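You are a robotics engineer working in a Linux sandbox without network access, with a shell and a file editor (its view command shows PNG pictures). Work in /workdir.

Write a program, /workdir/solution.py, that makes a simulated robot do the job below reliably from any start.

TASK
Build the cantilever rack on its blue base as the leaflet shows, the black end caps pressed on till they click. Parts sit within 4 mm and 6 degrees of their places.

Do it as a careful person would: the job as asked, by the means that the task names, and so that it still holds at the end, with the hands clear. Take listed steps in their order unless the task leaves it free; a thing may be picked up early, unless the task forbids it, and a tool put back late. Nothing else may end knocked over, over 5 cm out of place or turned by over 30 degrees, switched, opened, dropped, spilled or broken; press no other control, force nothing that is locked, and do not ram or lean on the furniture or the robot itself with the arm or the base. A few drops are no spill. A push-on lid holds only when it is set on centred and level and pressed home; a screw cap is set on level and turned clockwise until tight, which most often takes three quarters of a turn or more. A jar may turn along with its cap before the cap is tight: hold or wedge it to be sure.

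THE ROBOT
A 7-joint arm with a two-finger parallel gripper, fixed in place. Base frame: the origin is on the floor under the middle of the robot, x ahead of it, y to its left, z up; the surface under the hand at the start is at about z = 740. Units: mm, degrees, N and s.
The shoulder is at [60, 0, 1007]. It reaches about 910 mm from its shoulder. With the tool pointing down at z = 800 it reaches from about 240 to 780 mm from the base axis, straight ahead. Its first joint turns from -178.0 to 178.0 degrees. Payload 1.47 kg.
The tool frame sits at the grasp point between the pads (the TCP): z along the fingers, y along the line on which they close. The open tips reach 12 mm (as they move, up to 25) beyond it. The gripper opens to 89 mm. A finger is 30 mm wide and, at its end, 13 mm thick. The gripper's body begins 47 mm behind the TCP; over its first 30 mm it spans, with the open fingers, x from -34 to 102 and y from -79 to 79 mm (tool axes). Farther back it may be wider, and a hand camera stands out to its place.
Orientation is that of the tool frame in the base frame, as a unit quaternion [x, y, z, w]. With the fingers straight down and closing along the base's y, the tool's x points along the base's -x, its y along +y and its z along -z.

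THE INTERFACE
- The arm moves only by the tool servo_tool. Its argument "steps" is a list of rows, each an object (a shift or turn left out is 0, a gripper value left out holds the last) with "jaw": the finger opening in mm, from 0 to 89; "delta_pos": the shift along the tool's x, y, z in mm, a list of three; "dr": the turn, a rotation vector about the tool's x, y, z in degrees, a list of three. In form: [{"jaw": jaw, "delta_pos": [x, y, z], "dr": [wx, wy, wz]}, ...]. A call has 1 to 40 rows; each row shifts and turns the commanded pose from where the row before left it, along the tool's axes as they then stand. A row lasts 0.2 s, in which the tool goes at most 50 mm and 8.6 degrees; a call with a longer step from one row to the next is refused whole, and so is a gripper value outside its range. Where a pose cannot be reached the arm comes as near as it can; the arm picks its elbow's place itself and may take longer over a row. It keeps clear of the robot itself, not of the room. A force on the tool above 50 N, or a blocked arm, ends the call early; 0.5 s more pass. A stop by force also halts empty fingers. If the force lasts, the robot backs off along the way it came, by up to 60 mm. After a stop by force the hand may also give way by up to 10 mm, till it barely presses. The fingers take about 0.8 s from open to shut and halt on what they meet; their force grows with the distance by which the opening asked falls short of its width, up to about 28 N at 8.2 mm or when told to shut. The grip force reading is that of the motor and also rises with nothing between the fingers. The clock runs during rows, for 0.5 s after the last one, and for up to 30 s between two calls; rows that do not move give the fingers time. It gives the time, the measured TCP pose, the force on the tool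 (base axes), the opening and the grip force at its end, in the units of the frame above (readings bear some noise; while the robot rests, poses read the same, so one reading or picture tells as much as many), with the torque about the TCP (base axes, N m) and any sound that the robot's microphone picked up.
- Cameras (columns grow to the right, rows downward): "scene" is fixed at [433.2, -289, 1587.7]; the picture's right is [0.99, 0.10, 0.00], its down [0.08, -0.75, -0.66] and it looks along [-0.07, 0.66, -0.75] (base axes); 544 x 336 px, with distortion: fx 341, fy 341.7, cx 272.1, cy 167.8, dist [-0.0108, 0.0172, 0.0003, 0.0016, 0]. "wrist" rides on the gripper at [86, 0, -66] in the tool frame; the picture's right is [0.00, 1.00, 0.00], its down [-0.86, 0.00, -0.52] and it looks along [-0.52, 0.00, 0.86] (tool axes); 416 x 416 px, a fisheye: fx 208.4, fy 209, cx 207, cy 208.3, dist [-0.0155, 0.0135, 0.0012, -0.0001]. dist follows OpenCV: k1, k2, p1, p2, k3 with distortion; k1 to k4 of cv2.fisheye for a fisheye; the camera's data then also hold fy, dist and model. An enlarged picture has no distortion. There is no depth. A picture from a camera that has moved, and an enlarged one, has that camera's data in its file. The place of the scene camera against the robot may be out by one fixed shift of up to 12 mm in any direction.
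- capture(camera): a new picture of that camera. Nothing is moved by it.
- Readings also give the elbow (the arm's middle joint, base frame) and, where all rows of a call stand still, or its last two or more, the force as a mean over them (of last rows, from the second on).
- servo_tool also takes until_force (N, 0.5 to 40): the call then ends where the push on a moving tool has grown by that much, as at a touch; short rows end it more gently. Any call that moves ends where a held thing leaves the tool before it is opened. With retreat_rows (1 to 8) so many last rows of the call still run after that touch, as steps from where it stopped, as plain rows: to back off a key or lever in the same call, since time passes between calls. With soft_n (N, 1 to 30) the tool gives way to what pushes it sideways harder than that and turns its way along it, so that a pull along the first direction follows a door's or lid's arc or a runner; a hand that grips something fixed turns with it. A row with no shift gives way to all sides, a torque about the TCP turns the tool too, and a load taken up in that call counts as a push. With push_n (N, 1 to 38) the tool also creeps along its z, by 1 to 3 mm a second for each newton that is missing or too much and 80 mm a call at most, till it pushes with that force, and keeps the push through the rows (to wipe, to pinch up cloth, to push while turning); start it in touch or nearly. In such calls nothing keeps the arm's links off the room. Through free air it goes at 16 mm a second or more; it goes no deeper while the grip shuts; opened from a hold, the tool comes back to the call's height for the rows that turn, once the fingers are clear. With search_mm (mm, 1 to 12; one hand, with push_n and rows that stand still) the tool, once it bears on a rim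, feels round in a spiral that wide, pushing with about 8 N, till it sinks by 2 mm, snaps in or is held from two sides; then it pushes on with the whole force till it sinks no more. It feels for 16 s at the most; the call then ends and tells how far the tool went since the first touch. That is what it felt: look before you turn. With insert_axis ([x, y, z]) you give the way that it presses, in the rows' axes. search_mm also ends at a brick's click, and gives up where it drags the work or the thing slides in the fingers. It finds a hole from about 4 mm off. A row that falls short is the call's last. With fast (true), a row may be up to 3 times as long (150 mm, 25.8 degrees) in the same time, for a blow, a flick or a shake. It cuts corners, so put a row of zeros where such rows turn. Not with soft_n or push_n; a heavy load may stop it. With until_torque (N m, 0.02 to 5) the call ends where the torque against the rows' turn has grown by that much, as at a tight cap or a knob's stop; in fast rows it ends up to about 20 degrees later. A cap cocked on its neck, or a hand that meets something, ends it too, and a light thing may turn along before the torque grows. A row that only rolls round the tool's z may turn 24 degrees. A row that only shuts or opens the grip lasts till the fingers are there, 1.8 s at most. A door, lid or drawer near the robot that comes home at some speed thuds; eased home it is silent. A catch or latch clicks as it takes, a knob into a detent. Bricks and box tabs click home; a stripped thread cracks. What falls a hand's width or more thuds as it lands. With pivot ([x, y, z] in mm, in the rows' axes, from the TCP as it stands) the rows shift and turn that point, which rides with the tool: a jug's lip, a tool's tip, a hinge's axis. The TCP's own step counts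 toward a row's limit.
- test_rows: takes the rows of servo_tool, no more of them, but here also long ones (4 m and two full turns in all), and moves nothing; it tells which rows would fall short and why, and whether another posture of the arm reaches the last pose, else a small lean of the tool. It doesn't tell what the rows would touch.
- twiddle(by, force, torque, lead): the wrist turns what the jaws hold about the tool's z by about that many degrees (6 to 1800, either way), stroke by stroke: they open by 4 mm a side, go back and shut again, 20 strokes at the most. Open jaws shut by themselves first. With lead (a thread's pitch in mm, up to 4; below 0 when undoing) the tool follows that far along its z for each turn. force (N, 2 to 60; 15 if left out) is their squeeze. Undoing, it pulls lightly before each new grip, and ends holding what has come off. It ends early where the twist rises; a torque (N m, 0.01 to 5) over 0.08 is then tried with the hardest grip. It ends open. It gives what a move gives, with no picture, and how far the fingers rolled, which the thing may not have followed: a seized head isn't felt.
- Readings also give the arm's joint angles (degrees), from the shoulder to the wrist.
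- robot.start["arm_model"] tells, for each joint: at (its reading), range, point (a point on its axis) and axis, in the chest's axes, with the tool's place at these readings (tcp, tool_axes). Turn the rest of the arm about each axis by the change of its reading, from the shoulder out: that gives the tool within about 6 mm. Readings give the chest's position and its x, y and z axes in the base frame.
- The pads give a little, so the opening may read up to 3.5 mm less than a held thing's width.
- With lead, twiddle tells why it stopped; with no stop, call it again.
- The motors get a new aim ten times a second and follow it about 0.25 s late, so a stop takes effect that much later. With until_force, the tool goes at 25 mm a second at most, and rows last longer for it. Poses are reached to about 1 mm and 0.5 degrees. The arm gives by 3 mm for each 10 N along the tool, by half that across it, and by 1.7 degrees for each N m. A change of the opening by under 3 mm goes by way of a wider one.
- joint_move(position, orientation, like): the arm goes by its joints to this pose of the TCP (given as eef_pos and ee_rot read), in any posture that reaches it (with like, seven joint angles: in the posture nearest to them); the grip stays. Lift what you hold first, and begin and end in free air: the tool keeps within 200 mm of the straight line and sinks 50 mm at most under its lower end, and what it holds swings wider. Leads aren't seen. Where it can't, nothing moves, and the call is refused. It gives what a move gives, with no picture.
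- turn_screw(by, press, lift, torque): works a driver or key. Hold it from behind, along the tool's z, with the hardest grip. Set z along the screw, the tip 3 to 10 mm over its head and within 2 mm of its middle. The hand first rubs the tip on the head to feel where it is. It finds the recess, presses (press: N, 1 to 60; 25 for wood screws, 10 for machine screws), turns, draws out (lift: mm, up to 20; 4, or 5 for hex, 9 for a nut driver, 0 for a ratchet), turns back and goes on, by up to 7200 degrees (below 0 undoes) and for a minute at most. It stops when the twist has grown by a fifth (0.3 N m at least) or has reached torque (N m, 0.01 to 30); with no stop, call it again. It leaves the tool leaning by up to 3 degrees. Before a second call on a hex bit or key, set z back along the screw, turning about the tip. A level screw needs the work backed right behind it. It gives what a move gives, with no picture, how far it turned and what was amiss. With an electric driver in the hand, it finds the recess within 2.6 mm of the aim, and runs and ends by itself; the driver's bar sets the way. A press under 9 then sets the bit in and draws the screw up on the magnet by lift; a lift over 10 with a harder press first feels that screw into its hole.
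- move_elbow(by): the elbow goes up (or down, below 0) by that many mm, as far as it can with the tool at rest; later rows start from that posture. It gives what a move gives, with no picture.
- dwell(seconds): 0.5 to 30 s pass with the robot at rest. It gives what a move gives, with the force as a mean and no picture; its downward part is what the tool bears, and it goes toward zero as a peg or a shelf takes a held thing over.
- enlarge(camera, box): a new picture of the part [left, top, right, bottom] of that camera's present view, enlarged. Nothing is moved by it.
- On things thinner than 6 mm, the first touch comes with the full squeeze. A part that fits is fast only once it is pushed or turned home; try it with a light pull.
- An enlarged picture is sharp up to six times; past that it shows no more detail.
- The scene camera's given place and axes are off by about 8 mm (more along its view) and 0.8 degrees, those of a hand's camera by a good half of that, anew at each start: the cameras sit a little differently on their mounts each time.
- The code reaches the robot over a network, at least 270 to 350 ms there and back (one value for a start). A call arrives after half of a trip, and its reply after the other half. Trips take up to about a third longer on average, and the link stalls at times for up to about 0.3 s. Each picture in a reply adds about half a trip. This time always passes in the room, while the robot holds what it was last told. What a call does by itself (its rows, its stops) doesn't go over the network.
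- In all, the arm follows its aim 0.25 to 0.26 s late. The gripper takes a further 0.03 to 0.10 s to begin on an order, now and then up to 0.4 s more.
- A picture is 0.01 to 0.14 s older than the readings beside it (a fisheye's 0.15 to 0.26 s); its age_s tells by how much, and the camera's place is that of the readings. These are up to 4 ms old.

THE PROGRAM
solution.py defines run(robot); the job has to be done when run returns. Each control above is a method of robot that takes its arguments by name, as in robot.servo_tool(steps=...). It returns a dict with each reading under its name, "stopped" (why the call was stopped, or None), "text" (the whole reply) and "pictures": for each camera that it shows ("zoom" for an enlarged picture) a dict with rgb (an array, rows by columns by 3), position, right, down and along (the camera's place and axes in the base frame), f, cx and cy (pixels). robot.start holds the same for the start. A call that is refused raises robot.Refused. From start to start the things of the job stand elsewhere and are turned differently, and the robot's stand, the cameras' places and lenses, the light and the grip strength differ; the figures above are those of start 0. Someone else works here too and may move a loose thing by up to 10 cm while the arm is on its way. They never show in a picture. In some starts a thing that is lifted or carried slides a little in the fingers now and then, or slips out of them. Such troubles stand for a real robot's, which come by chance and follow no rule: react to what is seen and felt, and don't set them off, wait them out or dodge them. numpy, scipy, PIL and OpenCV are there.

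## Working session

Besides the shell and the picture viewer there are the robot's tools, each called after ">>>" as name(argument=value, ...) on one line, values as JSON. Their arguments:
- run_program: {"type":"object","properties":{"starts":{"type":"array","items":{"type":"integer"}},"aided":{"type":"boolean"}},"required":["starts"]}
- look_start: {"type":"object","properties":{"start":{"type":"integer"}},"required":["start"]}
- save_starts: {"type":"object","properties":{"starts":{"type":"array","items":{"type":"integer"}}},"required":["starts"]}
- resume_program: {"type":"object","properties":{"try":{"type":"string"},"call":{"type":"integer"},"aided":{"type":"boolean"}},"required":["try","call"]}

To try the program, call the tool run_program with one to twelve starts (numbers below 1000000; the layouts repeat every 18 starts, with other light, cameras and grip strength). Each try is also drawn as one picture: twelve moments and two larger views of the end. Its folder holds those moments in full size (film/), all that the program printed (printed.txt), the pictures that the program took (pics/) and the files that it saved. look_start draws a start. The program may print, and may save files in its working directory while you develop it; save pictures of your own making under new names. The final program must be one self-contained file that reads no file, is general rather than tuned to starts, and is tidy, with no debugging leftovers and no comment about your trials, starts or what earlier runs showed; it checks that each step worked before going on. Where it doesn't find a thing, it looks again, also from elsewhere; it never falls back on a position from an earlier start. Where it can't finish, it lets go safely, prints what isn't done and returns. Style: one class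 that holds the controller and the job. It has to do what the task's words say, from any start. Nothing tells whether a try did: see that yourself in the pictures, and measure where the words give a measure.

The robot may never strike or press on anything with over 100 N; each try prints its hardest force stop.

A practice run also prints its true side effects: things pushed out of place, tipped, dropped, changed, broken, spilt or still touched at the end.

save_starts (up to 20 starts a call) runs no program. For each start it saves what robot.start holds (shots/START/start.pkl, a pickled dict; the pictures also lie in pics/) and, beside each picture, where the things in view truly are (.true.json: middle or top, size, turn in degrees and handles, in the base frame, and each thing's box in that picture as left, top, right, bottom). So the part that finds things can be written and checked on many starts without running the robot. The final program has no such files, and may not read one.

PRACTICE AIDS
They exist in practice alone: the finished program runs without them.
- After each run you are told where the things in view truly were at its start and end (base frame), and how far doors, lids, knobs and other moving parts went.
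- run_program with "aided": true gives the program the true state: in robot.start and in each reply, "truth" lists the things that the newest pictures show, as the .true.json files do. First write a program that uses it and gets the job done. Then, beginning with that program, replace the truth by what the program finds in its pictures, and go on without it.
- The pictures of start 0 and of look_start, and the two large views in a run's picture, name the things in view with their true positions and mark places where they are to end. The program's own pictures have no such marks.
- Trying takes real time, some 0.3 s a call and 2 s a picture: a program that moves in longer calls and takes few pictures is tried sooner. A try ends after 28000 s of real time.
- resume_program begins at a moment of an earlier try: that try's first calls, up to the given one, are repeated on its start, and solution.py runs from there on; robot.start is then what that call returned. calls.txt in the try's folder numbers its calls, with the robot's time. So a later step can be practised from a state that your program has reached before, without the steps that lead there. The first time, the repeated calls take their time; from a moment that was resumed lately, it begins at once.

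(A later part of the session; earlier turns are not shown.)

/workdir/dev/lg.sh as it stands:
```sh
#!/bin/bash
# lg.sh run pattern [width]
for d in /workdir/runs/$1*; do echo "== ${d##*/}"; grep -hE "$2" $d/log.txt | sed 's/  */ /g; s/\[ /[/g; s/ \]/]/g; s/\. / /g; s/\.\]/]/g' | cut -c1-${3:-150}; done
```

>>> run_program(starts=[612,613,614,615,616,617,618,619,620,621,622,623], aided=true)

```text
start 612: the program ran to its end; ended at 1317 s after 731 calls; force stops 0; side effects: none; picture: runs/043_start612/film.png
truly, at the start (base frame, mm): blue rack base middle [262.0, 375.0, 771.0], turned -48.0 degrees; blue upright middle [705.0, 274.0, 860.0], turned -17.0 degrees; blue upright middle [602.0, 323.0, 878.0], turned -112.0 degrees; orange arm middle [-5.0, 618.0, 774.0], turned -61.0 degrees; yellow stop pin middle [468.0, 388.0, 759.0], turned 28.0 degrees; orange arm middle [22.0, 569.0, 774.0], turned -61.0 degrees; yellow stop pin middle [413.0, 37.0, 759.0], turned 177.0 degrees; orange arm middle [-58.0, 664.0, 750.0], turned 149.0 degrees; yellow stop pin middle [350.0, 108.0, 759.0], turned -162.0 degrees; orange arm middle [137.0, 704.0, 773.0], turned -37.0 degrees; yellow stop pin middle [294.0, 203.0, 759.0], turned 148.0 degrees; orange arm middle [147.0, 567.0, 774.0], turned -15.0 degrees; yellow stop pin middle [621.0, 149.0, 759.0], turned -17.0 degrees; orange arm middle [-12.0, 469.0, 746.0], turned 153.0 degrees; yellow stop pin middle [528.0, 181.0, 759.0], turned -156.0 degrees; green back tie middle [433.0, 483.0, 762.0], turned 80.0 degrees
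truly, at the end (base frame, mm): blue rack base middle [262.0, 375.0, 771.0], turned -48.0 degrees; blue upright middle [239.0, 474.0, 882.0], turned -48.0 degrees; blue upright middle [359.0, 340.0, 882.0], turned -48.0 degrees; orange arm middle [193.0, 434.0, 876.0], turned -48.0 degrees; yellow stop pin middle [283.0, 273.0, 901.0], turned 54.0 degrees; orange arm middle [313.0, 300.0, 798.0], turned -48.0 degrees; yellow stop pin middle [163.0, 408.0, 901.0], turned 133.0 degrees; orange arm middle [312.0, 298.0, 954.0], turned -48.0 degrees; yellow stop pin middle [282.0, 272.0, 979.0], turned -174.0 degrees; orange arm middle [193.0, 434.0, 798.0], turned -48.0 degrees; yellow stop pin middle [162.0, 407.0, 979.0], turned -62.0 degrees; orange arm middle [312.0, 299.0, 876.0], turned -48.0 degrees; yellow stop pin middle [164.0, 408.0, 823.0], turned -53.0 degrees; orange arm middle [192.0, 433.0, 954.0], turned -48.0 degrees; yellow stop pin middle [283.0, 274.0, 823.0], turned -75.0 degrees; green back tie middle [314.0, 421.0, 817.0], turned -48.0 degrees
The rack is built.
154 real 1252 cpu 124

start 613: the program ran to its end; ended at 1539 s after 844 calls; force stops 0; side effects: none; picture: runs/043_start613/film.png
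truly, at the start (base frame, mm): blue rack base middle [398.0, 310.0, 771.0], turned -41.0 degrees; blue upright middle [443.0, 121.0, 860.0], turned -152.0 degrees; blue upright middle [685.0, 326.0, 860.0], turned -179.0 degrees; orange arm middle [310.0, 548.0, 774.0], turned -99.0 degrees; yellow stop pin middle [704.0, 66.0, 759.0], turned 174.0 degrees; orange arm middle [104.0, 547.0, 750.0], turned -123.0 degrees; yellow stop pin middle [336.0, 186.0, 759.0], turned -77.0 degrees; orange arm middle [109.0, 456.0, 750.0], turned -147.0 degrees; yellow stop pin middle [396.0, 150.0, 759.0], turned -122.0 degrees; orange arm middle [187.0, 592.0, 750.0], turned -63.0 degrees; yellow stop pin middle [567.0, 283.0, 759.0], turned 25.0 degrees; orange arm middle [297.0, 717.0, 750.0], turned -95.0 degrees; yellow stop pin middle [627.0, -94.0, 759.0], turned 103.0 degrees; orange arm middle [390.0, 482.0, 760.0], turned -74.0 degrees; yellow stop pin middle [609.0, -18.0, 759.0], turned 84.0 degrees; green back tie middle [498.0, 405.0, 762.0], turned -35.0 degrees
truly, at the end (base frame, mm): blue rack base middle [398.0, 311.0, 771.0], turned -41.0 degrees; blue upright middle [498.0, 289.0, 882.0], turned -41.0 degrees; blue upright middle [362.0, 406.0, 882.0], turned -41.0 degrees; orange arm middle [322.0, 360.0, 798.0], turned -41.0 degrees; yellow stop pin middle [433.0, 211.0, 901.0], turned 176.0 degrees; orange arm middle [459.0, 243.0, 798.0], turned -41.0 degrees; yellow stop pin middle [433.0, 211.0, 979.0], turned 87.0 degrees; orange arm middle [458.0, 242.0, 876.0], turned -41.0 degrees; yellow stop pin middle [295.0, 329.0, 901.0], turned 153.0 degrees; orange arm middle [321.0, 359.0, 876.0], turned -41.0 degrees; yellow stop pin middle [295.0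, 329.0, 979.0], turned -51.0 degrees; orange arm middle [321.0, 359.0, 954.0], turned -41.0 degrees; yellow stop pin middle [296.0, 330.0, 823.0], turned -174.0 degrees; orange arm middle [458.0, 241.0, 954.0], turned -41.0 degrees; yellow stop pin middle [434.0, 213.0, 823.0], turned 139.0 degrees; green back tie middle [443.0, 363.0, 917.0], turned -41.0 degrees
The rack is built.
175 real 1453 cpu 146

start 614: the program ran to its end; ended at 1721 s after 965 calls; force stops 0; side effects: none; picture: runs/043_start614/film.png
truly, at the start (base frame, mm): blue rack base middle [332.0, 375.0, 771.0], turned -45.0 degrees; blue upright middle [487.0, 172.0, 785.0], turned -29.0 degrees; blue upright middle [595.0, 84.0, 860.0], turned 33.0 degrees; orange arm middle [148.0, 434.0, 759.0], turned 45.0 degrees; yellow stop pin middle [489.0, 112.0, 747.0], turned 45.0 degrees; orange arm middle [79.0, 649.0, 750.0], turned -7.0 degrees; yellow stop pin middle [279.0, 265.0, 759.0], turned -27.0 degrees; orange arm middle [173.0, 720.0, 755.0], turned -140.0 degrees; yellow stop pin middle [568.0, 460.0, 759.0], turned -169.0 degrees; orange arm middle [341.0, 589.0, 750.0], turned -36.0 degrees; yellow stop pin middle [221.0, 308.0, 759.0], turned -79.0 degrees; orange arm middle [193.0, 577.0, 759.0], turned 141.0 degrees; yellow stop pin middle [682.0, 176.0, 759.0], turned -97.0 degrees; orange arm middle [197.0, 504.0, 759.0], turned 144.0 degrees; yellow stop pin middle [610.0, 31.0, 759.0], turned -112.0 degrees; green back tie middle [661.0, 376.0, 747.0], turned -31.0 degrees
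truly, at the end (base frame, mm): blue rack base middle [331.0, 375.0, 771.0], turned -44.0 degrees; blue upright middle [430.0, 347.0, 882.0], turned -44.0 degrees; blue upright middle [301.0, 473.0, 882.0], turned -44.0 degrees; orange arm middle [387.0, 302.0, 876.0], turned -44.0 degrees; yellow stop pin middle [231.0, 399.0, 979.0], turned -10.0 degrees; orange arm middle [259.0, 429.0, 798.0], turned -44.0 degrees; yellow stop pin middle [231.0, 400.0, 901.0], turned -76.0 degrees; orange arm middle [387.0, 303.0, 798.0], turned -44.0 degrees; yellow stop pin middle [231.0, 401.0, 823.0], turned 123.0 degrees; orange arm middle [386.0, 302.0, 954.0], turned -44.0 degrees; yellow stop pin middle [360.0, 275.0, 823.0], turned -124.0 degrees; orange arm middle [258.0, 429.0, 876.0], turned -44.0 degrees; yellow stop pin middle [359.0, 274.0, 979.0], turned -69.0 degrees; orange arm middle [258.0, 428.0, 954.0], turned -44.0 degrees; yellow stop pin middle [360.0, 274.0, 901.0], turned -132.0 degrees; green back tie middle [379.0, 424.0, 917.0], turned -44.0 degrees
The rack is built.
206 real 1563 cpu 168

start 615: the program ran to its end; ended at 1444 s after 792 calls; force stops 0; side effects: none; picture: runs/043_start615/film.png
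truly, at the start (base frame, mm): blue rack base middle [135.0, 453.0, 771.0], turned -3.0 degrees; blue upright middle [507.0, 450.0, 860.0], turned -45.0 degrees; blue upright middle [413.0, 356.0, 860.0], turned -169.0 degrees; orange arm middle [-193.0, 408.0, 763.0], turned 23.0 degrees; yellow stop pin middle [498.0, 550.0, 759.0], turned -97.0 degrees; orange arm middle [-304.0, 528.0, 750.0], turned -173.0 degrees; yellow stop pin middle [453.0, 515.0, 759.0], turned 44.0 degrees; orange arm middle [-112.0, 455.0, 774.0], turned -3.0 degrees; yellow stop pin middle [497.0, 337.0, 759.0], turned -99.0 degrees; orange arm middle [-38.0, 336.0, 750.0], turned 83.0 degrees; yellow stop pin middle [316.0, 337.0, 759.0], turned 137.0 degrees; orange arm middle [-167.0, 570.0, 774.0], turned 140.0 degrees; yellow stop pin middle [437.0, 410.0, 759.0], turned -71.0 degrees; orange arm middle [-32.0, 624.0, 763.0], turned 28.0 degrees; yellow stop pin middle [217.0, 325.0, 759.0], turned 98.0 degrees; green back tie middle [228.0, 715.0, 747.0], turned -76.0 degrees
truly, at the end (base frame, mm): blue rack base middle [135.0, 453.0, 771.0], turned -3.0 degrees; blue upright middle [48.0, 507.0, 882.0], turned -3.0 degrees; blue upright middle [228.0, 496.0, 882.0], turned -3.0 degrees; orange arm middle [45.0, 445.0, 876.0], turned -3.0 degrees; yellow stop pin middle [222.0, 395.0, 979.0], turned 30.0 degrees; orange arm middle [45.0, 445.0, 954.0], turned -3.0 degrees; yellow stop pin middle [223.0, 395.0, 901.0], turned 67.0 degrees; orange arm middle [225.0, 435.0, 876.0], turned -3.0 degrees; yellow stop pin middle [42.0, 406.0, 901.0], turned -47.0 degrees; orange arm middle [225.0, 435.0, 798.0], turned -3.0 degrees; yellow stop pin middle [42.0, 407.0, 823.0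], turned -66.0 degrees; orange arm middle [44.0, 446.0, 798.0], turned -3.0 degrees; yellow stop pin middle [223.0, 396.0, 823.0], turned 49.0 degrees; orange arm middle [224.0, 434.0, 954.0], turned -3.0 degrees; yellow stop pin middle [43.0, 405.0, 979.0], turned 99.0 degrees; green back tie middle [139.0, 521.0, 917.0], turned -4.0 degrees
The rack is built.
165 real 1396 cpu 118

start 616: the program ran to its end; ended at 2154 s after 1121 calls; force stops 0; side effects: none; picture: runs/043_start616/film.png
truly, at the start (base frame, mm): blue rack base middle [245.0, 393.0, 771.0], turned -11.0 degrees; blue upright middle [683.0, 520.0, 860.0], turned 31.0 degrees; blue upright middle [517.0, 502.0, 878.0], turned -161.0 degrees; orange arm middle [-59.0, 323.0, 755.0], turned 99.0 degrees; yellow stop pin middle [455.0, 469.0, 759.0], turned 1.0 degrees; orange arm middle [15.0, 476.0, 765.0], turned 5.0 degrees; yellow stop pin middle [487.0, 296.0, 759.0], turned 9.0 degrees; orange arm middle [-20.0, 585.0, 755.0], turned -106.0 degrees; yellow stop pin middle [400.0, 526.0, 759.0], turned -33.0 degrees; orange arm middle [-119.0, 392.0, 750.0], turned 103.0 degrees; yellow stop pin middle [646.0, 412.0, 759.0], turned 142.0 degrees; orange arm middle [-104.0, 471.0, 750.0], turned 45.0 degrees; yellow stop pin middle [571.0, 311.0, 759.0], turned 17.0 degrees; orange arm middle [92.0, 604.0, 763.0], turned 102.0 degrees; yellow stop pin middle [397.0, 287.0, 759.0], turned -52.0 degrees; green back tie middle [412.0, 665.0, 747.0], turned -90.0 degrees
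truly, at the end (base frame, mm): blue rack base middle [245.0, 393.0, 771.0], turned -11.0 degrees; blue upright middle [343.0, 425.0, 882.0], turned -11.0 degrees; blue upright middle [166.0, 458.0, 882.0], turned -11.0 degrees; orange arm middle [332.0, 365.0, 798.0], turned -11.0 degrees; yellow stop pin middle [324.0, 324.0, 979.0], turned -128.0 degrees; orange arm middle [154.0, 396.0, 954.0], turned -11.0 degrees; yellow stop pin middle [148.0, 359.0, 901.0], turned 59.0 degrees; orange arm middle [154.0, 397.0, 876.0], turned -11.0 degrees; yellow stop pin middle [147.0, 357.0, 979.0], turned -150.0 degrees; orange arm middle [155.0, 398.0, 798.0], turned -11.0 degrees; yellow stop pin middle [324.0, 325.0, 901.0], turned -133.0 degrees; orange arm middle [331.0, 364.0, 876.0], turned -11.0 degrees; yellow stop pin middle [325.0, 326.0, 823.0], turned 57.0 degrees; orange arm middle [331.0, 363.0, 954.0], turned -11.0 degrees; yellow stop pin middle [147.0, 359.0, 823.0], turned 48.0 degrees; green back tie middle [258.0, 461.0, 917.0], turned -11.0 degrees
The rack is built.
249 real 1938 cpu 328

start 617: the program ran to its end; ended at 4051 s after 2205 calls; force stops 7, the hardest at 109 N; side effects: cant pin is still touched; picture: runs/043_start617/film.png
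truly, at the start (base frame, mm): blue rack base middle [336.0, 367.0, 771.0], turned -91.0 degrees; blue upright middle [428.0, 635.0, 860.0], turned 1.0 degrees; blue upright middle [749.0, 502.0, 860.0], turned 69.0 degrees; orange arm middle [-74.0, 309.0, 758.0], turned -7.0 degrees; yellow stop pin middle [472.0, 675.0, 759.0], turned 102.0 degrees; orange arm middle [-12.0, 581.0, 750.0], turned 3.0 degrees; yellow stop pin middle [779.0, 344.0, 759.0], turned -98.0 degrees; orange arm middle [177.0, 540.0, 750.0], turned -2.0 degrees; yellow stop pin middle [439.0, 527.0, 759.0], turned -67.0 degrees; orange arm middle [-138.0, 383.0, 750.0], turned 84.0 degrees; yellow stop pin middle [477.0, 336.0, 759.0], turned -120.0 degrees; orange arm middle [40.0, 498.0, 774.0], turned -7.0 degrees; yellow stop pin middle [460.0, 414.0, 759.0], turned 92.0 degrees; orange arm middle [-54.0, 490.0, 758.0], turned -90.0 degrees; yellow stop pin middle [691.0, 291.0, 759.0], turned 162.0 degrees; green back tie middle [309.0, 516.0, 762.0], turned 3.0 degrees
truly, at the end (base frame, mm): blue rack base middle [305.0, 421.0, 771.0], turned -39.0 degrees; blue upright middle [267.0, 516.0, 882.0], turned -39.0 degrees; blue upright middle [406.0, 402.0, 882.0], turned -39.0 degrees; orange arm middle [227.0, 467.0, 954.0], turned -39.0 degrees; yellow stop pin middle [343.0, 324.0, 823.0], turned -28.0 degrees; orange arm middle [228.0, 468.0, 876.0], turned -39.0 degrees; yellow stop pin middle [203.0, 436.0, 979.0], turned -147.0 degrees; orange arm middle [228.0, 469.0, 798.0], turned -39.0 degrees; yellow stop pin middle [202.0, 437.0, 901.0], turned 141.0 degrees; orange arm middle [367.0, 354.0, 876.0], turned -39.0 degrees; yellow stop pin middle [-102.0, 518.0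, 819.0], turned -16.0 degrees; orange arm middle [368.0, 355.0, 798.0], turned -39.0 degrees; yellow stop pin middle [341.0, 323.0, 979.0], turned -43.0 degrees; orange arm middle [366.0, 354.0, 954.0], turned -39.0 degrees; yellow stop pin middle [-115.0, 444.0, 747.0], turned -9.0 degrees; green back tie middle [349.0, 474.0, 917.0], turned -39.0 degrees
Traceback (most recent call last):
  File "solution.py", line 2638, in run
    try: b.run()
         ~~~~~^^
  File "solution.py", line 2575, in run
    self.build()
    ~~~~~~~~~~^^
  File "solution.py", line 2557, in build
    if troubles > 25 or not self.advance():
                            ~~~~~~~~~~~~^^
  File "solution.py", line 2621, in advance
    if time.time()-s.t0>limit: raise TimeUp
                               ^^^^^^^^^^^^
<run_path>.TimeUp
531 real 3302 cpu 495

start 618: the program ran to its end; ended at 333 s after 207 calls; force stops 0; side effects: none; picture: runs/043_start618/film.png
truly, at the start (base frame, mm): blue rack base middle [337.0, 273.0, 771.0], turned -42.0 degrees; blue upright middle [427.0, 393.0, 780.0], turned -139.0 degrees; blue upright middle [540.0, 163.0, 860.0], turned 49.0 degrees; orange arm middle [32.0, 513.0, 750.0], turned -176.0 degrees; orange arm middle [267.0, 423.0, 753.0], turned 145.0 degrees; yellow stop pin middle [547.0, -27.0, 759.0], turned 43.0 degrees; orange arm middle [203.0, 425.0, 774.0], turned -43.0 degrees; yellow stop pin middle [467.0, 317.0, 759.0], turned 39.0 degrees; orange arm middle [172.0, 679.0, 750.0], turned -4.0 degrees; yellow stop pin middle [432.0, 123.0, 765.0], turned -27.0 degrees; orange arm middle [182.0, 509.0, 773.0], turned -40.0 degrees; yellow stop pin middle [311.0, 143.0, 759.0], turned 28.0 degrees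; orange arm middle [154.0, 352.0, 751.0], turned 65.0 degrees; yellow stop pin middle [627.0, 612.0, 747.0], turned -78.0 degrees; green back tie middle [637.0, 371.0, 747.0], turned -40.0 degrees; green back tie middle [425.0, 477.0, 762.0], turned -44.0 degrees
truly, at the end (base frame, mm): blue rack base middle [337.0, 273.0, 771.0], turned -42.0 degrees; blue upright middle [427.0, 393.0, 780.0], turned -139.0 degrees; blue upright middle [540.0, 163.0, 860.0], turned 49.0 degrees; orange arm middle [32.0, 513.0, 750.0], turned -176.0 degrees; yellow stop pin middle [703.0, 77.0, 759.0], turned 42.0 degrees; orange arm middle [267.0, 423.0, 753.0], turned 145.0 degrees; yellow stop pin middle [547.0, -27.0, 759.0], turned 43.0 degrees; orange arm middle [203.0, 425.0, 774.0], turned -43.0 degrees; yellow stop pin middle [467.0, 317.0, 759.0], turned 39.0 degrees; orange arm middle [172.0, 679.0, 750.0], turned -4.0 degrees; yellow stop pin middle [432.0, 123.0, 765.0], turned -27.0 degrees; orange arm middle [182.0, 509.0, 773.0], turned -40.0 degrees; yellow stop pin middle [311.0, 143.0, 759.0], turned 28.0 degrees; orange arm middle [154.0, 352.0, 751.0], turned 65.0 degrees; green back tie middle [637.0, 371.0, 747.0], turned -40.0 degrees; green back tie middle [425.0, 477.0, 762.0], turned -44.0 degrees
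Trouble: the base is not in sight.
Not done. Still to be fitted: upright, upright, tie, tie, arm, arm, pin, pin, arm, arm, pin, pin, arm, arm, pin, pin, cap, cap.
68 real 401 cpu 49

start 619: the program ran to its end; ended at 1793 s after 972 calls; force stops 0; side effects: none; picture: runs/043_start619/film.png
truly, at the start (base frame, mm): blue rack base middle [360.0, 361.0, 771.0], turned -179.0 degrees; blue upright middle [619.0, 167.0, 860.0], turned 34.0 degrees; blue upright middle [417.0, 220.0, 860.0], turned -35.0 degrees; orange arm middle [395.0, 727.0, 750.0], turned 158.0 degrees; yellow stop pin middle [347.0, 236.0, 759.0], turned -126.0 degrees; orange arm middle [331.0, 600.0, 759.0], turned 47.0 degrees; yellow stop pin middle [705.0, 169.0, 759.0], turned 107.0 degrees; orange arm middle [396.0, 574.0, 774.0], turned 27.0 degrees; yellow stop pin middle [636.0, 0.0, 759.0], turned 122.0 degrees; orange arm middle [519.0, 676.0, 750.0], turned 6.0 degrees; yellow stop pin middle [388.0, 7.0, 759.0], turned -144.0 degrees; orange arm middle [522.0, 569.0, 774.0], turned -90.0 degrees; yellow stop pin middle [680.0, 341.0, 759.0], turned -68.0 degrees; orange arm middle [523.0, 513.0, 774.0], turned -90.0 degrees; yellow stop pin middle [461.0, -135.0, 759.0], turned 179.0 degrees; green back tie middle [513.0, 323.0, 762.0], turned 95.0 degrees
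truly, at the end (base frame, mm): blue rack base middle [360.0, 361.0, 771.0], turned -179.0 degrees; blue upright middle [271.0, 311.0, 882.0], turned -179.0 degrees; blue upright middle [452.0, 314.0, 882.0], turned -179.0 degrees; orange arm middle [270.0, 373.0, 954.0], turned -179.0 degrees; yellow stop pin middle [269.0, 412.0, 901.0], turned -17.0 degrees; orange arm middle [450.0, 376.0, 954.0], turned -179.0 degrees; yellow stop pin middle [450.0, 415.0, 823.0], turned -93.0 degrees; orange arm middle [450.0, 375.0, 798.0], turned -179.0 degrees; yellow stop pin middle [450.0, 416.0, 901.0], turned -53.0 degrees; orange arm middle [270.0, 372.0, 876.0], turned -179.0 degrees; yellow stop pin middle [449.0, 416.0, 979.0], turned 37.0 degrees; orange arm middle [451.0, 376.0, 876.0], turned -179.0 degrees; yellow stop pin middle [268.0, 413.0, 979.0], turned -22.0 degrees; orange arm middle [270.0, 371.0, 798.0], turned -179.0 degrees; yellow stop pin middle [270.0, 411.0, 823.0], turned 6.0 degrees; green back tie middle [362.0, 293.0, 917.0], turned -179.0 degrees
The rack is built.
200 real 1544 cpu 143

start 620: the program ran to its end; ended at 1684 s after 886 calls; force stops 0; side effects: none; picture: runs/043_start620/film.png
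truly, at the start (base frame, mm): blue rack base middle [507.0, 226.0, 771.0], turned -87.0 degrees; blue upright middle [547.0, -153.0, 860.0], turned 35.0 degrees; blue upright middle [611.0, 192.0, 765.0], turned 159.0 degrees; orange arm middle [562.0, 548.0, 765.0], turned -95.0 degrees; yellow stop pin middle [394.0, 262.0, 759.0], turned -116.0 degrees; orange arm middle [467.0, 645.0, 755.0], turned -81.0 degrees; yellow stop pin middle [612.0, -193.0, 759.0], turned -78.0 degrees; orange arm middle [409.0, 491.0, 759.0], turned 98.0 degrees; yellow stop pin middle [406.0, 91.0, 759.0], turned -84.0 degrees; orange arm middle [689.0, 598.0, 750.0], turned 2.0 degrees; yellow stop pin middle [537.0, 344.0, 747.0], turned 101.0 degrees; orange arm middle [577.0, 476.0, 774.0], turned -112.0 degrees; yellow stop pin middle [731.0, -64.0, 759.0], turned 84.0 degrees; orange arm middle [555.0, 379.0, 754.0], turned 89.0 degrees; yellow stop pin middle [395.0, 227.0, 759.0], turned 81.0 degrees; green back tie middle [788.0, 129.0, 747.0], turned -104.0 degrees
truly, at the end (base frame, mm): blue rack base middle [507.0, 218.0, 771.0], turned -85.0 degrees; blue upright middle [563.0, 132.0, 882.0], turned -85.0 degrees; blue upright middle [548.0, 311.0, 882.0], turned -85.0 degrees; orange arm middle [502.0, 127.0, 876.0], turned -85.0 degrees; yellow stop pin middle [447.0, 303.0, 901.0], turned 142.0 degrees; orange arm middle [503.0, 127.0, 798.0], turned -85.0 degrees; yellow stop pin middle [464.0, 124.0, 823.0], turned -12.0 degrees; orange arm middle [501.0, 126.0, 954.0], turned -85.0 degrees; yellow stop pin middle [446.0, 303.0, 979.0], turned -105.0 degrees; orange arm middle [488.0, 306.0, 798.0], turned -85.0 degrees; yellow stop pin middle [462.0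, 123.0, 979.0], turned 13.0 degrees; orange arm middle [487.0, 306.0, 876.0], turned -85.0 degrees; yellow stop pin middle [448.0, 303.0, 823.0], turned 39.0 degrees; orange arm middle [486.0, 306.0, 954.0], turned -85.0 degrees; yellow stop pin middle [463.0, 124.0, 901.0], turned -31.0 degrees; green back tie middle [576.0, 223.0, 917.0], turned -85.0 degrees
The rack is built.
185 real 1494 cpu 170

start 621: the program ran to its end; ended at 1457 s after 820 calls; force stops 0; side effects: none; picture: runs/043_start621/film.png
truly, at the start (base frame, mm): blue rack base middle [312.0, 279.0, 771.0], turned 44.0 degrees; blue upright middle [420.0, 190.0, 860.0], turned 157.0 degrees; blue upright middle [752.0, 353.0, 763.0], turned 137.0 degrees; orange arm middle [112.0, 417.0, 755.0], turned 136.0 degrees; yellow stop pin middle [584.0, 57.0, 759.0], turned 31.0 degrees; orange arm middle [231.0, 487.0, 755.0], turned -132.0 degrees; yellow stop pin middle [510.0, -29.0, 759.0], turned 83.0 degrees; orange arm middle [199.0, 354.0, 750.0], turned 111.0 degrees; yellow stop pin middle [648.0, 24.0, 759.0], turned -143.0 degrees; orange arm middle [223.0, 706.0, 750.0], turned 22.0 degrees; yellow stop pin middle [534.0, 271.0, 759.0], turned 150.0 degrees; orange arm middle [172.0, 603.0, 759.0], turned 131.0 degrees; yellow stop pin middle [681.0, 53.0, 759.0], turned 10.0 degrees; orange arm middle [292.0, 551.0, 759.0], turned 148.0 degrees; yellow stop pin middle [328.0, 445.0, 759.0], turned -126.0 degrees; green back tie middle [431.0, 403.0, 762.0], turned -45.0 degrees
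truly, at the end (base frame, mm): blue rack base middle [312.0, 279.0, 771.0], turned 44.0 degrees; blue upright middle [343.0, 377.0, 882.0], turned 44.0 degrees; blue upright middle [213.0, 252.0, 882.0], turned 44.0 degrees; orange arm middle [385.0, 333.0, 798.0], turned 44.0 degrees; yellow stop pin middle [414.0, 304.0, 901.0], turned 105.0 degrees; orange arm middle [256.0, 209.0, 798.0], turned 44.0 degrees; yellow stop pin middle [414.0, 304.0, 979.0], turned 165.0 degrees; orange arm middle [386.0, 332.0, 876.0], turned 44.0 degrees; yellow stop pin middle [413.0, 304.0, 823.0], turned -4.0 degrees; orange arm middle [386.0, 332.0, 954.0], turned 44.0 degrees; orange arm middle [256.0, 208.0, 876.0], turned 44.0 degrees; orange arm middle [257.0, 207.0, 954.0], turned 44.0 degrees; yellow stop pin middle [285.0, 179.0, 979.0], turned -164.0 degrees; green back tie middle [265.0, 329.0, 917.0], turned 44.0 degrees; green back tie middle [264.0, 330.0, 817.0], turned 44.0 degrees; black end cap middle [214.0, 251.0, 1004.0], turned -46.0 degrees
The rack is built.
179 real 1371 cpu 150

start 622: the program ran to its end; ended at 1343 s after 764 calls; force stops 0; side effects: none; picture: runs/043_start622/film.png
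truly, at the start (base frame, mm): blue rack base middle [403.0, 304.0, 771.0], turned -45.0 degrees; blue upright middle [656.0, 102.0, 860.0], turned 112.0 degrees; blue upright middle [693.0, 396.0, 860.0], turned 97.0 degrees; orange arm middle [119.0, 461.0, 770.0], turned 152.0 degrees; yellow stop pin middle [731.0, 38.0, 759.0], turned -105.0 degrees; orange arm middle [137.0, 601.0, 750.0], turned 53.0 degrees; yellow stop pin middle [703.0, 11.0, 759.0], turned 6.0 degrees; orange arm middle [242.0, 436.0, 759.0], turned 147.0 degrees; yellow stop pin middle [318.0, 212.0, 759.0], turned -103.0 degrees; orange arm middle [289.0, 625.0, 770.0], turned -7.0 degrees; yellow stop pin middle [474.0, 76.0, 759.0], turned 82.0 degrees; orange arm middle [632.0, 481.0, 750.0], turned 11.0 degrees; yellow stop pin middle [441.0, 125.0, 759.0], turned 162.0 degrees; orange arm middle [53.0, 541.0, 750.0], turned -129.0 degrees; yellow stop pin middle [396.0, 137.0, 759.0], turned -84.0 degrees; green back tie middle [479.0, 409.0, 762.0], turned -50.0 degrees
truly, at the end (base frame, mm): blue rack base middle [403.0, 304.0, 771.0], turned -45.0 degrees; blue upright middle [374.0, 402.0, 882.0], turned -45.0 degrees; blue upright middle [501.0, 275.0, 882.0], turned -45.0 degrees; orange arm middle [458.0, 232.0, 798.0], turned -45.0 degrees; yellow stop pin middle [303.0, 332.0, 823.0], turned -96.0 degrees; orange arm middle [330.0, 358.0, 876.0], turned -45.0 degrees; yellow stop pin middle [302.0, 330.0, 901.0], turned -21.0 degrees; orange arm middle [330.0, 358.0, 954.0], turned -45.0 degrees; yellow stop pin middle [302.0, 331.0, 979.0], turned 142.0 degrees; orange arm middle [331.0, 359.0, 798.0], turned -45.0 degrees; yellow stop pin middle [431.0, 204.0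, 823.0], turned 135.0 degrees; orange arm middle [457.0, 230.0, 954.0], turned -45.0 degrees; yellow stop pin middle [430.0, 203.0, 901.0], turned 11.0 degrees; orange arm middle [458.0, 231.0, 876.0], turned -45.0 degrees; yellow stop pin middle [429.0, 203.0, 979.0], turned 164.0 degrees; green back tie middle [452.0, 353.0, 917.0], turned -45.0 degrees
The rack is built.
156 real 1315 cpu 133

start 623: the program ran to its end; ended at 1478 s after 835 calls; force stops 0; side effects: none; picture: runs/043_start623/film.png
truly, at the start (base frame, mm): blue rack base middle [350.0, -270.0, 771.0], turned -90.0 degrees; blue upright middle [447.0, -416.0, 860.0], turned -9.0 degrees; blue upright middle [661.0, -377.0, 764.0], turned 179.0 degrees; orange arm middle [498.0, -138.0, 760.0], turned -72.0 degrees; yellow stop pin middle [236.0, -619.0, 759.0], turned -164.0 degrees; orange arm middle [217.0, -136.0, 750.0], turned -8.0 degrees; yellow stop pin middle [475.0, -658.0, 759.0], turned -12.0 degrees; orange arm middle [281.0, -87.0, 759.0], turned 71.0 degrees; yellow stop pin middle [239.0, -653.0, 759.0], turned -21.0 degrees; orange arm middle [470.0, 51.0, 770.0], turned 51.0 degrees; yellow stop pin middle [495.0, -418.0, 759.0], turned -163.0 degrees; orange arm middle [356.0, 96.0, 750.0], turned -87.0 degrees; yellow stop pin middle [239.0, -358.0, 759.0], turned 144.0 degrees; orange arm middle [516.0, -90.0, 771.0], turned -99.0 degrees; yellow stop pin middle [412.0, -573.0, 759.0], turned -170.0 degrees; green back tie middle [478.0, -269.0, 762.0], turned -95.0 degrees
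truly, at the end (base frame, mm): blue rack base middle [350.0, -270.0, 771.0], turned -90.0 degrees; blue upright middle [399.0, -180.0, 882.0], turned -90.0 degrees; blue upright middle [399.0, -360.0, 882.0], turned -90.0 degrees; orange arm middle [336.0, -180.0, 954.0], turned -90.0 degrees; yellow stop pin middle [299.0, -361.0, 823.0], turned 108.0 degrees; orange arm middle [337.0, -360.0, 876.0], turned -90.0 degrees; yellow stop pin middle [297.0, -181.0, 979.0], turned -143.0 degrees; orange arm middle [336.0, -360.0, 954.0], turned -90.0 degrees; yellow stop pin middle [298.0, -181.0, 823.0], turned 26.0 degrees; orange arm middle [338.0, -361.0, 798.0], turned -90.0 degrees; yellow stop pin middle [297.0, -360.0, 979.0], turned 111.0 degrees; orange arm middle [337.0, -180.0, 876.0], turned -90.0 degrees; yellow stop pin middle [298.0, -180.0, 901.0], turned -180.0 degrees; orange arm middle [338.0, -180.0, 798.0], turned -90.0 degrees; yellow stop pin middle [298.0, -360.0, 901.0], turned -110.0 degrees; green back tie middle [419.0, -270.0, 917.0], turned -90.0 degrees
The rack is built.
174 real 1289 cpu 103
```

```bash
cd /workdir/dev; ./lg.sh 043_start617 "STUCK|ODD|REFUSED|search|errand|UNSEAT|examine| inspect |SLID|END|shoved|pushed|stock|mount" 150 | head -90
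```

```text
== 043_start617
114 164s mount [-3.1 1.6 3.1 -0 0.3 -0.5] T[-0.2 -0.1 0.3] tilt 0/0
114 256s stock [] [('cap', array([512., 288., 750]), ''), ('cap', array([439., 568., 750]), '')]
114 293s errand pin [471.6 674.8 758.3]
149 374s search [-197.9 467.5 759] []
149 376s errand cap [439.1 567.7 749.8]
183 432s search [173.2 419 749.5] []
200 451s search [427.2 634.9 860.6] []
248 539s grip upright SLID [-4.1 -0.2 4.1 37.8] 0.32 0.76 0.49 T[1.2 -0.5 -0.5] tilt 38/38 G[-35 -0 115]
262 564s inspect [-2 -0.2 0.1 -0 0 -0.2] 0.67 True T[-0.2 0.6 0.4] tilt 0/0
266 572s grip upright SLID [-1.6 -0.3 1.7 8] 0.53 0.87 0.67 T[0.8 0.2 -0.8] tilt 8/8 G[-22 -2 121]
513 895s grip arm SLID [-3 -0.4 6.2 3.5] 0.40 0.75 0.85 T[-0.3 -0.2 -0.1] tilt 0/0 G[-14 13 35]
562 958s examine pin [0.4 -0.4 0.1 -0.7 -1.4 6.6] 0.55 True T[-1.2 -1.1 0.6] tilt 2/1
579 981s ODD {'heard': 'thud'}
579 981s STUCK the pin slipped out of the fingers
588 989s search [401 538 962.5] []
602 1016s ODD {'the wrist leant on something, up to 23 N': ''}
616 1120s ODD {'heard': 'thud'}
630 1133s examine pin [0 0 0 0 -0 0] 0.0 False T?
639 1140s search [285.7 456.9 903.1] []
639 1140s errand pin [418.5 502.8 747.8]
660 1203s STUCK the fingers met something on their way to the pin
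671 1213s search [406.6 523.8 783.9] []
683 1240s pushed [-23.6 14.1 3.1] [2.8 -0.9 5.4] None
694 1252s search [394.2 516.2 747.1] []
694 1254s errand pin [401 509.6 747.6]
716 1305s ODD {'out of reach, approached as far as the arm can': 'row 5 (row 5: the arm is stretched; short by 18.0 mm and 0.0 degrees)'}
716 1305s STUCK the fingers met something on their way to the pin
725 1313s search [400 524 792] []
747 1357s search [399.4 533.6 747.1] []
747 1357s errand pin [400.5 510 748]
768 1402s ODD {'out of reach, approached as far as the arm can': 'row 5 (row 5: the arm is stretched; short by 14.0 mm and 0.0 degrees)'}
768 1402s STUCK the fingers met something on their way to the pin
779 1413s search [397.7 527 793] ['pin']
872 1524s stock [] [('cap', array([512., 288., 750]), ''), ('cap', array([173., 420., 750]), '')]
879 1551s STUCK a move was stopped: the force on the tool passed its limit at 109 N (the readings are from after the stop); the commanded pose is now 
889 1567s search [385.8 518.1 856.2] []
902 1602s ODD {'the wrist leant on something, up to 10 N': ''}
903 1604s ODD {'the wrist leant on something, up to 10 N': ''}
903 1604s pushed [-26.3 15.6 0.3] [0.1 1 1] None
913 1613s search [373.9 525.1 747.1] []
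922 1620s search [325.8 536.9 1029.4] []
931 1628s search [306 495.6 1035.4] ['pin', 'cap']
940 1637s search [306.5 487.3 1034.2] ['cap']
940 1638s errand pin [379.7 526 747.7]
1027 1734s stock [] [('cap', array([173., 420., 750]), ''), ('cap', array([513., 286., 750]), '')]
1049 1777s STUCK the fingers shut at 0 mm on the pin
1060 1786s search [379.3 525.8 747] []
1060 1786s errand pin [496.4 315.2 744.4]
1091 1830s search [496.4 315.2 744.4] []
1091 1831s errand pin [382.8 520.8 747.9]
1109 1867s ODD {'the wrist leant on something, up to 25 N': ''}
1110 1868s ODD {'the wrist leant on something, up to 25 N': ''}
1111 1870s ODD {'the wrist leant on something, up to 24 N': ''}
1111 1870s STUCK the fingers met something on their way to the pin
1122 1878s search [375.5 531.6 778.2] []
1144 1919s search [380.4 530.2 747.3] []
1144 1920s errand pin [382.8 521.2 748.3]
1154 1940s ODD {'the wrist leant on something, up to 16 N': ''}
1155 1942s ODD {'the wrist leant on something, up to 16 N': ''}
1156 1943s ODD {'the wrist leant on something, up to 15 N': ''}
1156 1943s STUCK the fingers met something on their way to the pin
1167 1952s search [374.2 537.3 775.5] []
1177 1971s ODD {'the wrist leant on something, up to 18 N': ''}
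1178 1972s ODD {'the wrist leant on something, up to 18 N': ''}
1179 1974s ODD {'the wrist leant on something, up to 17 N': ''}
1179 1974s STUCK the fingers met something on their way to the pin
1190 1982s search [377.4 537.9 777.5] []
1206 2004s grip pin SLID [-3.5 0.3 1.9 2.9] 0.37 0.53 0.11 T[-3 -0.9 2.2] tilt 93/92 G[4 0 24]
1223 2028s search [-186.6 468.5 747.1] []
1238 2049s STUCK the pin slipped out of the fingers
1247 2059s search [207.6 442.1 915.8] []
1247 2061s errand pin [313.9 286.2 901.9]
1264 2080s search [313.9 286.2 901.9] []
1264 2081s errand pin [224.2 478 749.2]
1307 2172s search [-173.4 360.9 747.1] []
1325 2194s ODD {'heard': 'thud'}
1325 2194s STUCK the pin slipped out of the fingers
1334 2202s search [298.2 481.4 1001.2] []
1334 2203s errand pin [503.2 484.8 747.4]
1376 2266s search [160.8 469.8 747.1] []
1376 2267s errand pin [118.4 484.1 749.6]
1391 2291s search [118.4 484.1 749.6] []
1400 2298s search [255.8 521.2 1009.5] []
1409 2306s search [265.3 523.2 1025.4] []
1437 2340s inspect [-54.1 -31.6 -0.3 -0 -0 51.5] 0.59 True T[0 0.1 0.1] tilt 0/0
1456 2363s search [166.3 415.3 749.5] []
1456 2367s errand cap [164.2 414.3 749.6]
1490 2413s search [-149.8 539.7 749.5] []
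1510 2439s STUCK the arm slipped out of the fingers
```

```bash
cd /workdir/dev; cat lg.sh lr.sh; cat show.py; ls ../runs/043_start618 ../runs/043_start618/pics | head -30; cat ../runs/043_start618/printed.txt | head
```

```text
#!/bin/bash
# lg.sh run pattern [width]
for d in /workdir/runs/$1*; do echo "== ${d##*/}"; grep -hE "$2" $d/log.txt | sed 's/  */ /g; s/\[ /[/g; s/ \]/]/g; s/\. / /g; s/\.\]/]/g' | cut -c1-${3:-150}; done
#!/bin/bash
# lr.sh run from to [width]
awk -v a=$2 -v b=$3 '$1>=a && $1<=b' /workdir/runs/$1*/log.txt | sed 's/  */ /g; s/\[ /[/g; s/ \]/]/g; s/\. / /g; s/\.\]/]/g' | cut -c1-${4:-170}
from t6 import *
def show(items,fn='/tmp/m.png',cols=3,size=520):
    ims=[];lab=[]
    for r,calls in items:
        P,L=pickle.load(open(glob.glob(f'/workdir/runs/*{r}/data.pkl')[-1],'rb')); b=RackBuilder(Fake())
        for c in calls:
            p=min(P,key=lambda p:abs(p['call']-c)); q=p if 'things' in p else P[-2]; b.greys=[q['grey']]; v=b.make_view(p,p['gap']); b.mount=q['mount']; setworld(b,q)
            ims.append(overlay(b,v,p['rgb'],1.5)); lab.append('%s %d'%(r,p['call']))
    mont(ims,min(cols,len(ims)),fn,size,lab)
if __name__=='__main__':
    show([(a.split(':')[0],list(map(int,a.split(':')[1].split(',')))) for a in sys.argv[1:]])
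../runs/043_start618:
calls.txt
data.pkl
film
film.png
log.txt
pics
printed.txt
solution.py

../runs/043_start618/pics:
000_scene.json
000_scene.png
000_wrist.json
000_wrist.png
005_zoom.json
005_zoom.png
008_zoom.json
008_zoom.png
012_zoom.json
012_zoom.png
016_zoom.json
016_zoom.png
020_zoom.json
020_zoom.png
023_zoom.json
023_zoom.png
027_zoom.json
027_zoom.png
031_zoom.json
Trouble: the base is not in sight.
Not done. Still to be fitted: upright, upright, tie, tie, arm, arm, pin, pin, arm, arm, pin, pin, arm, arm, pin, pin, cap, cap.
68 real 401 cpu 49
```

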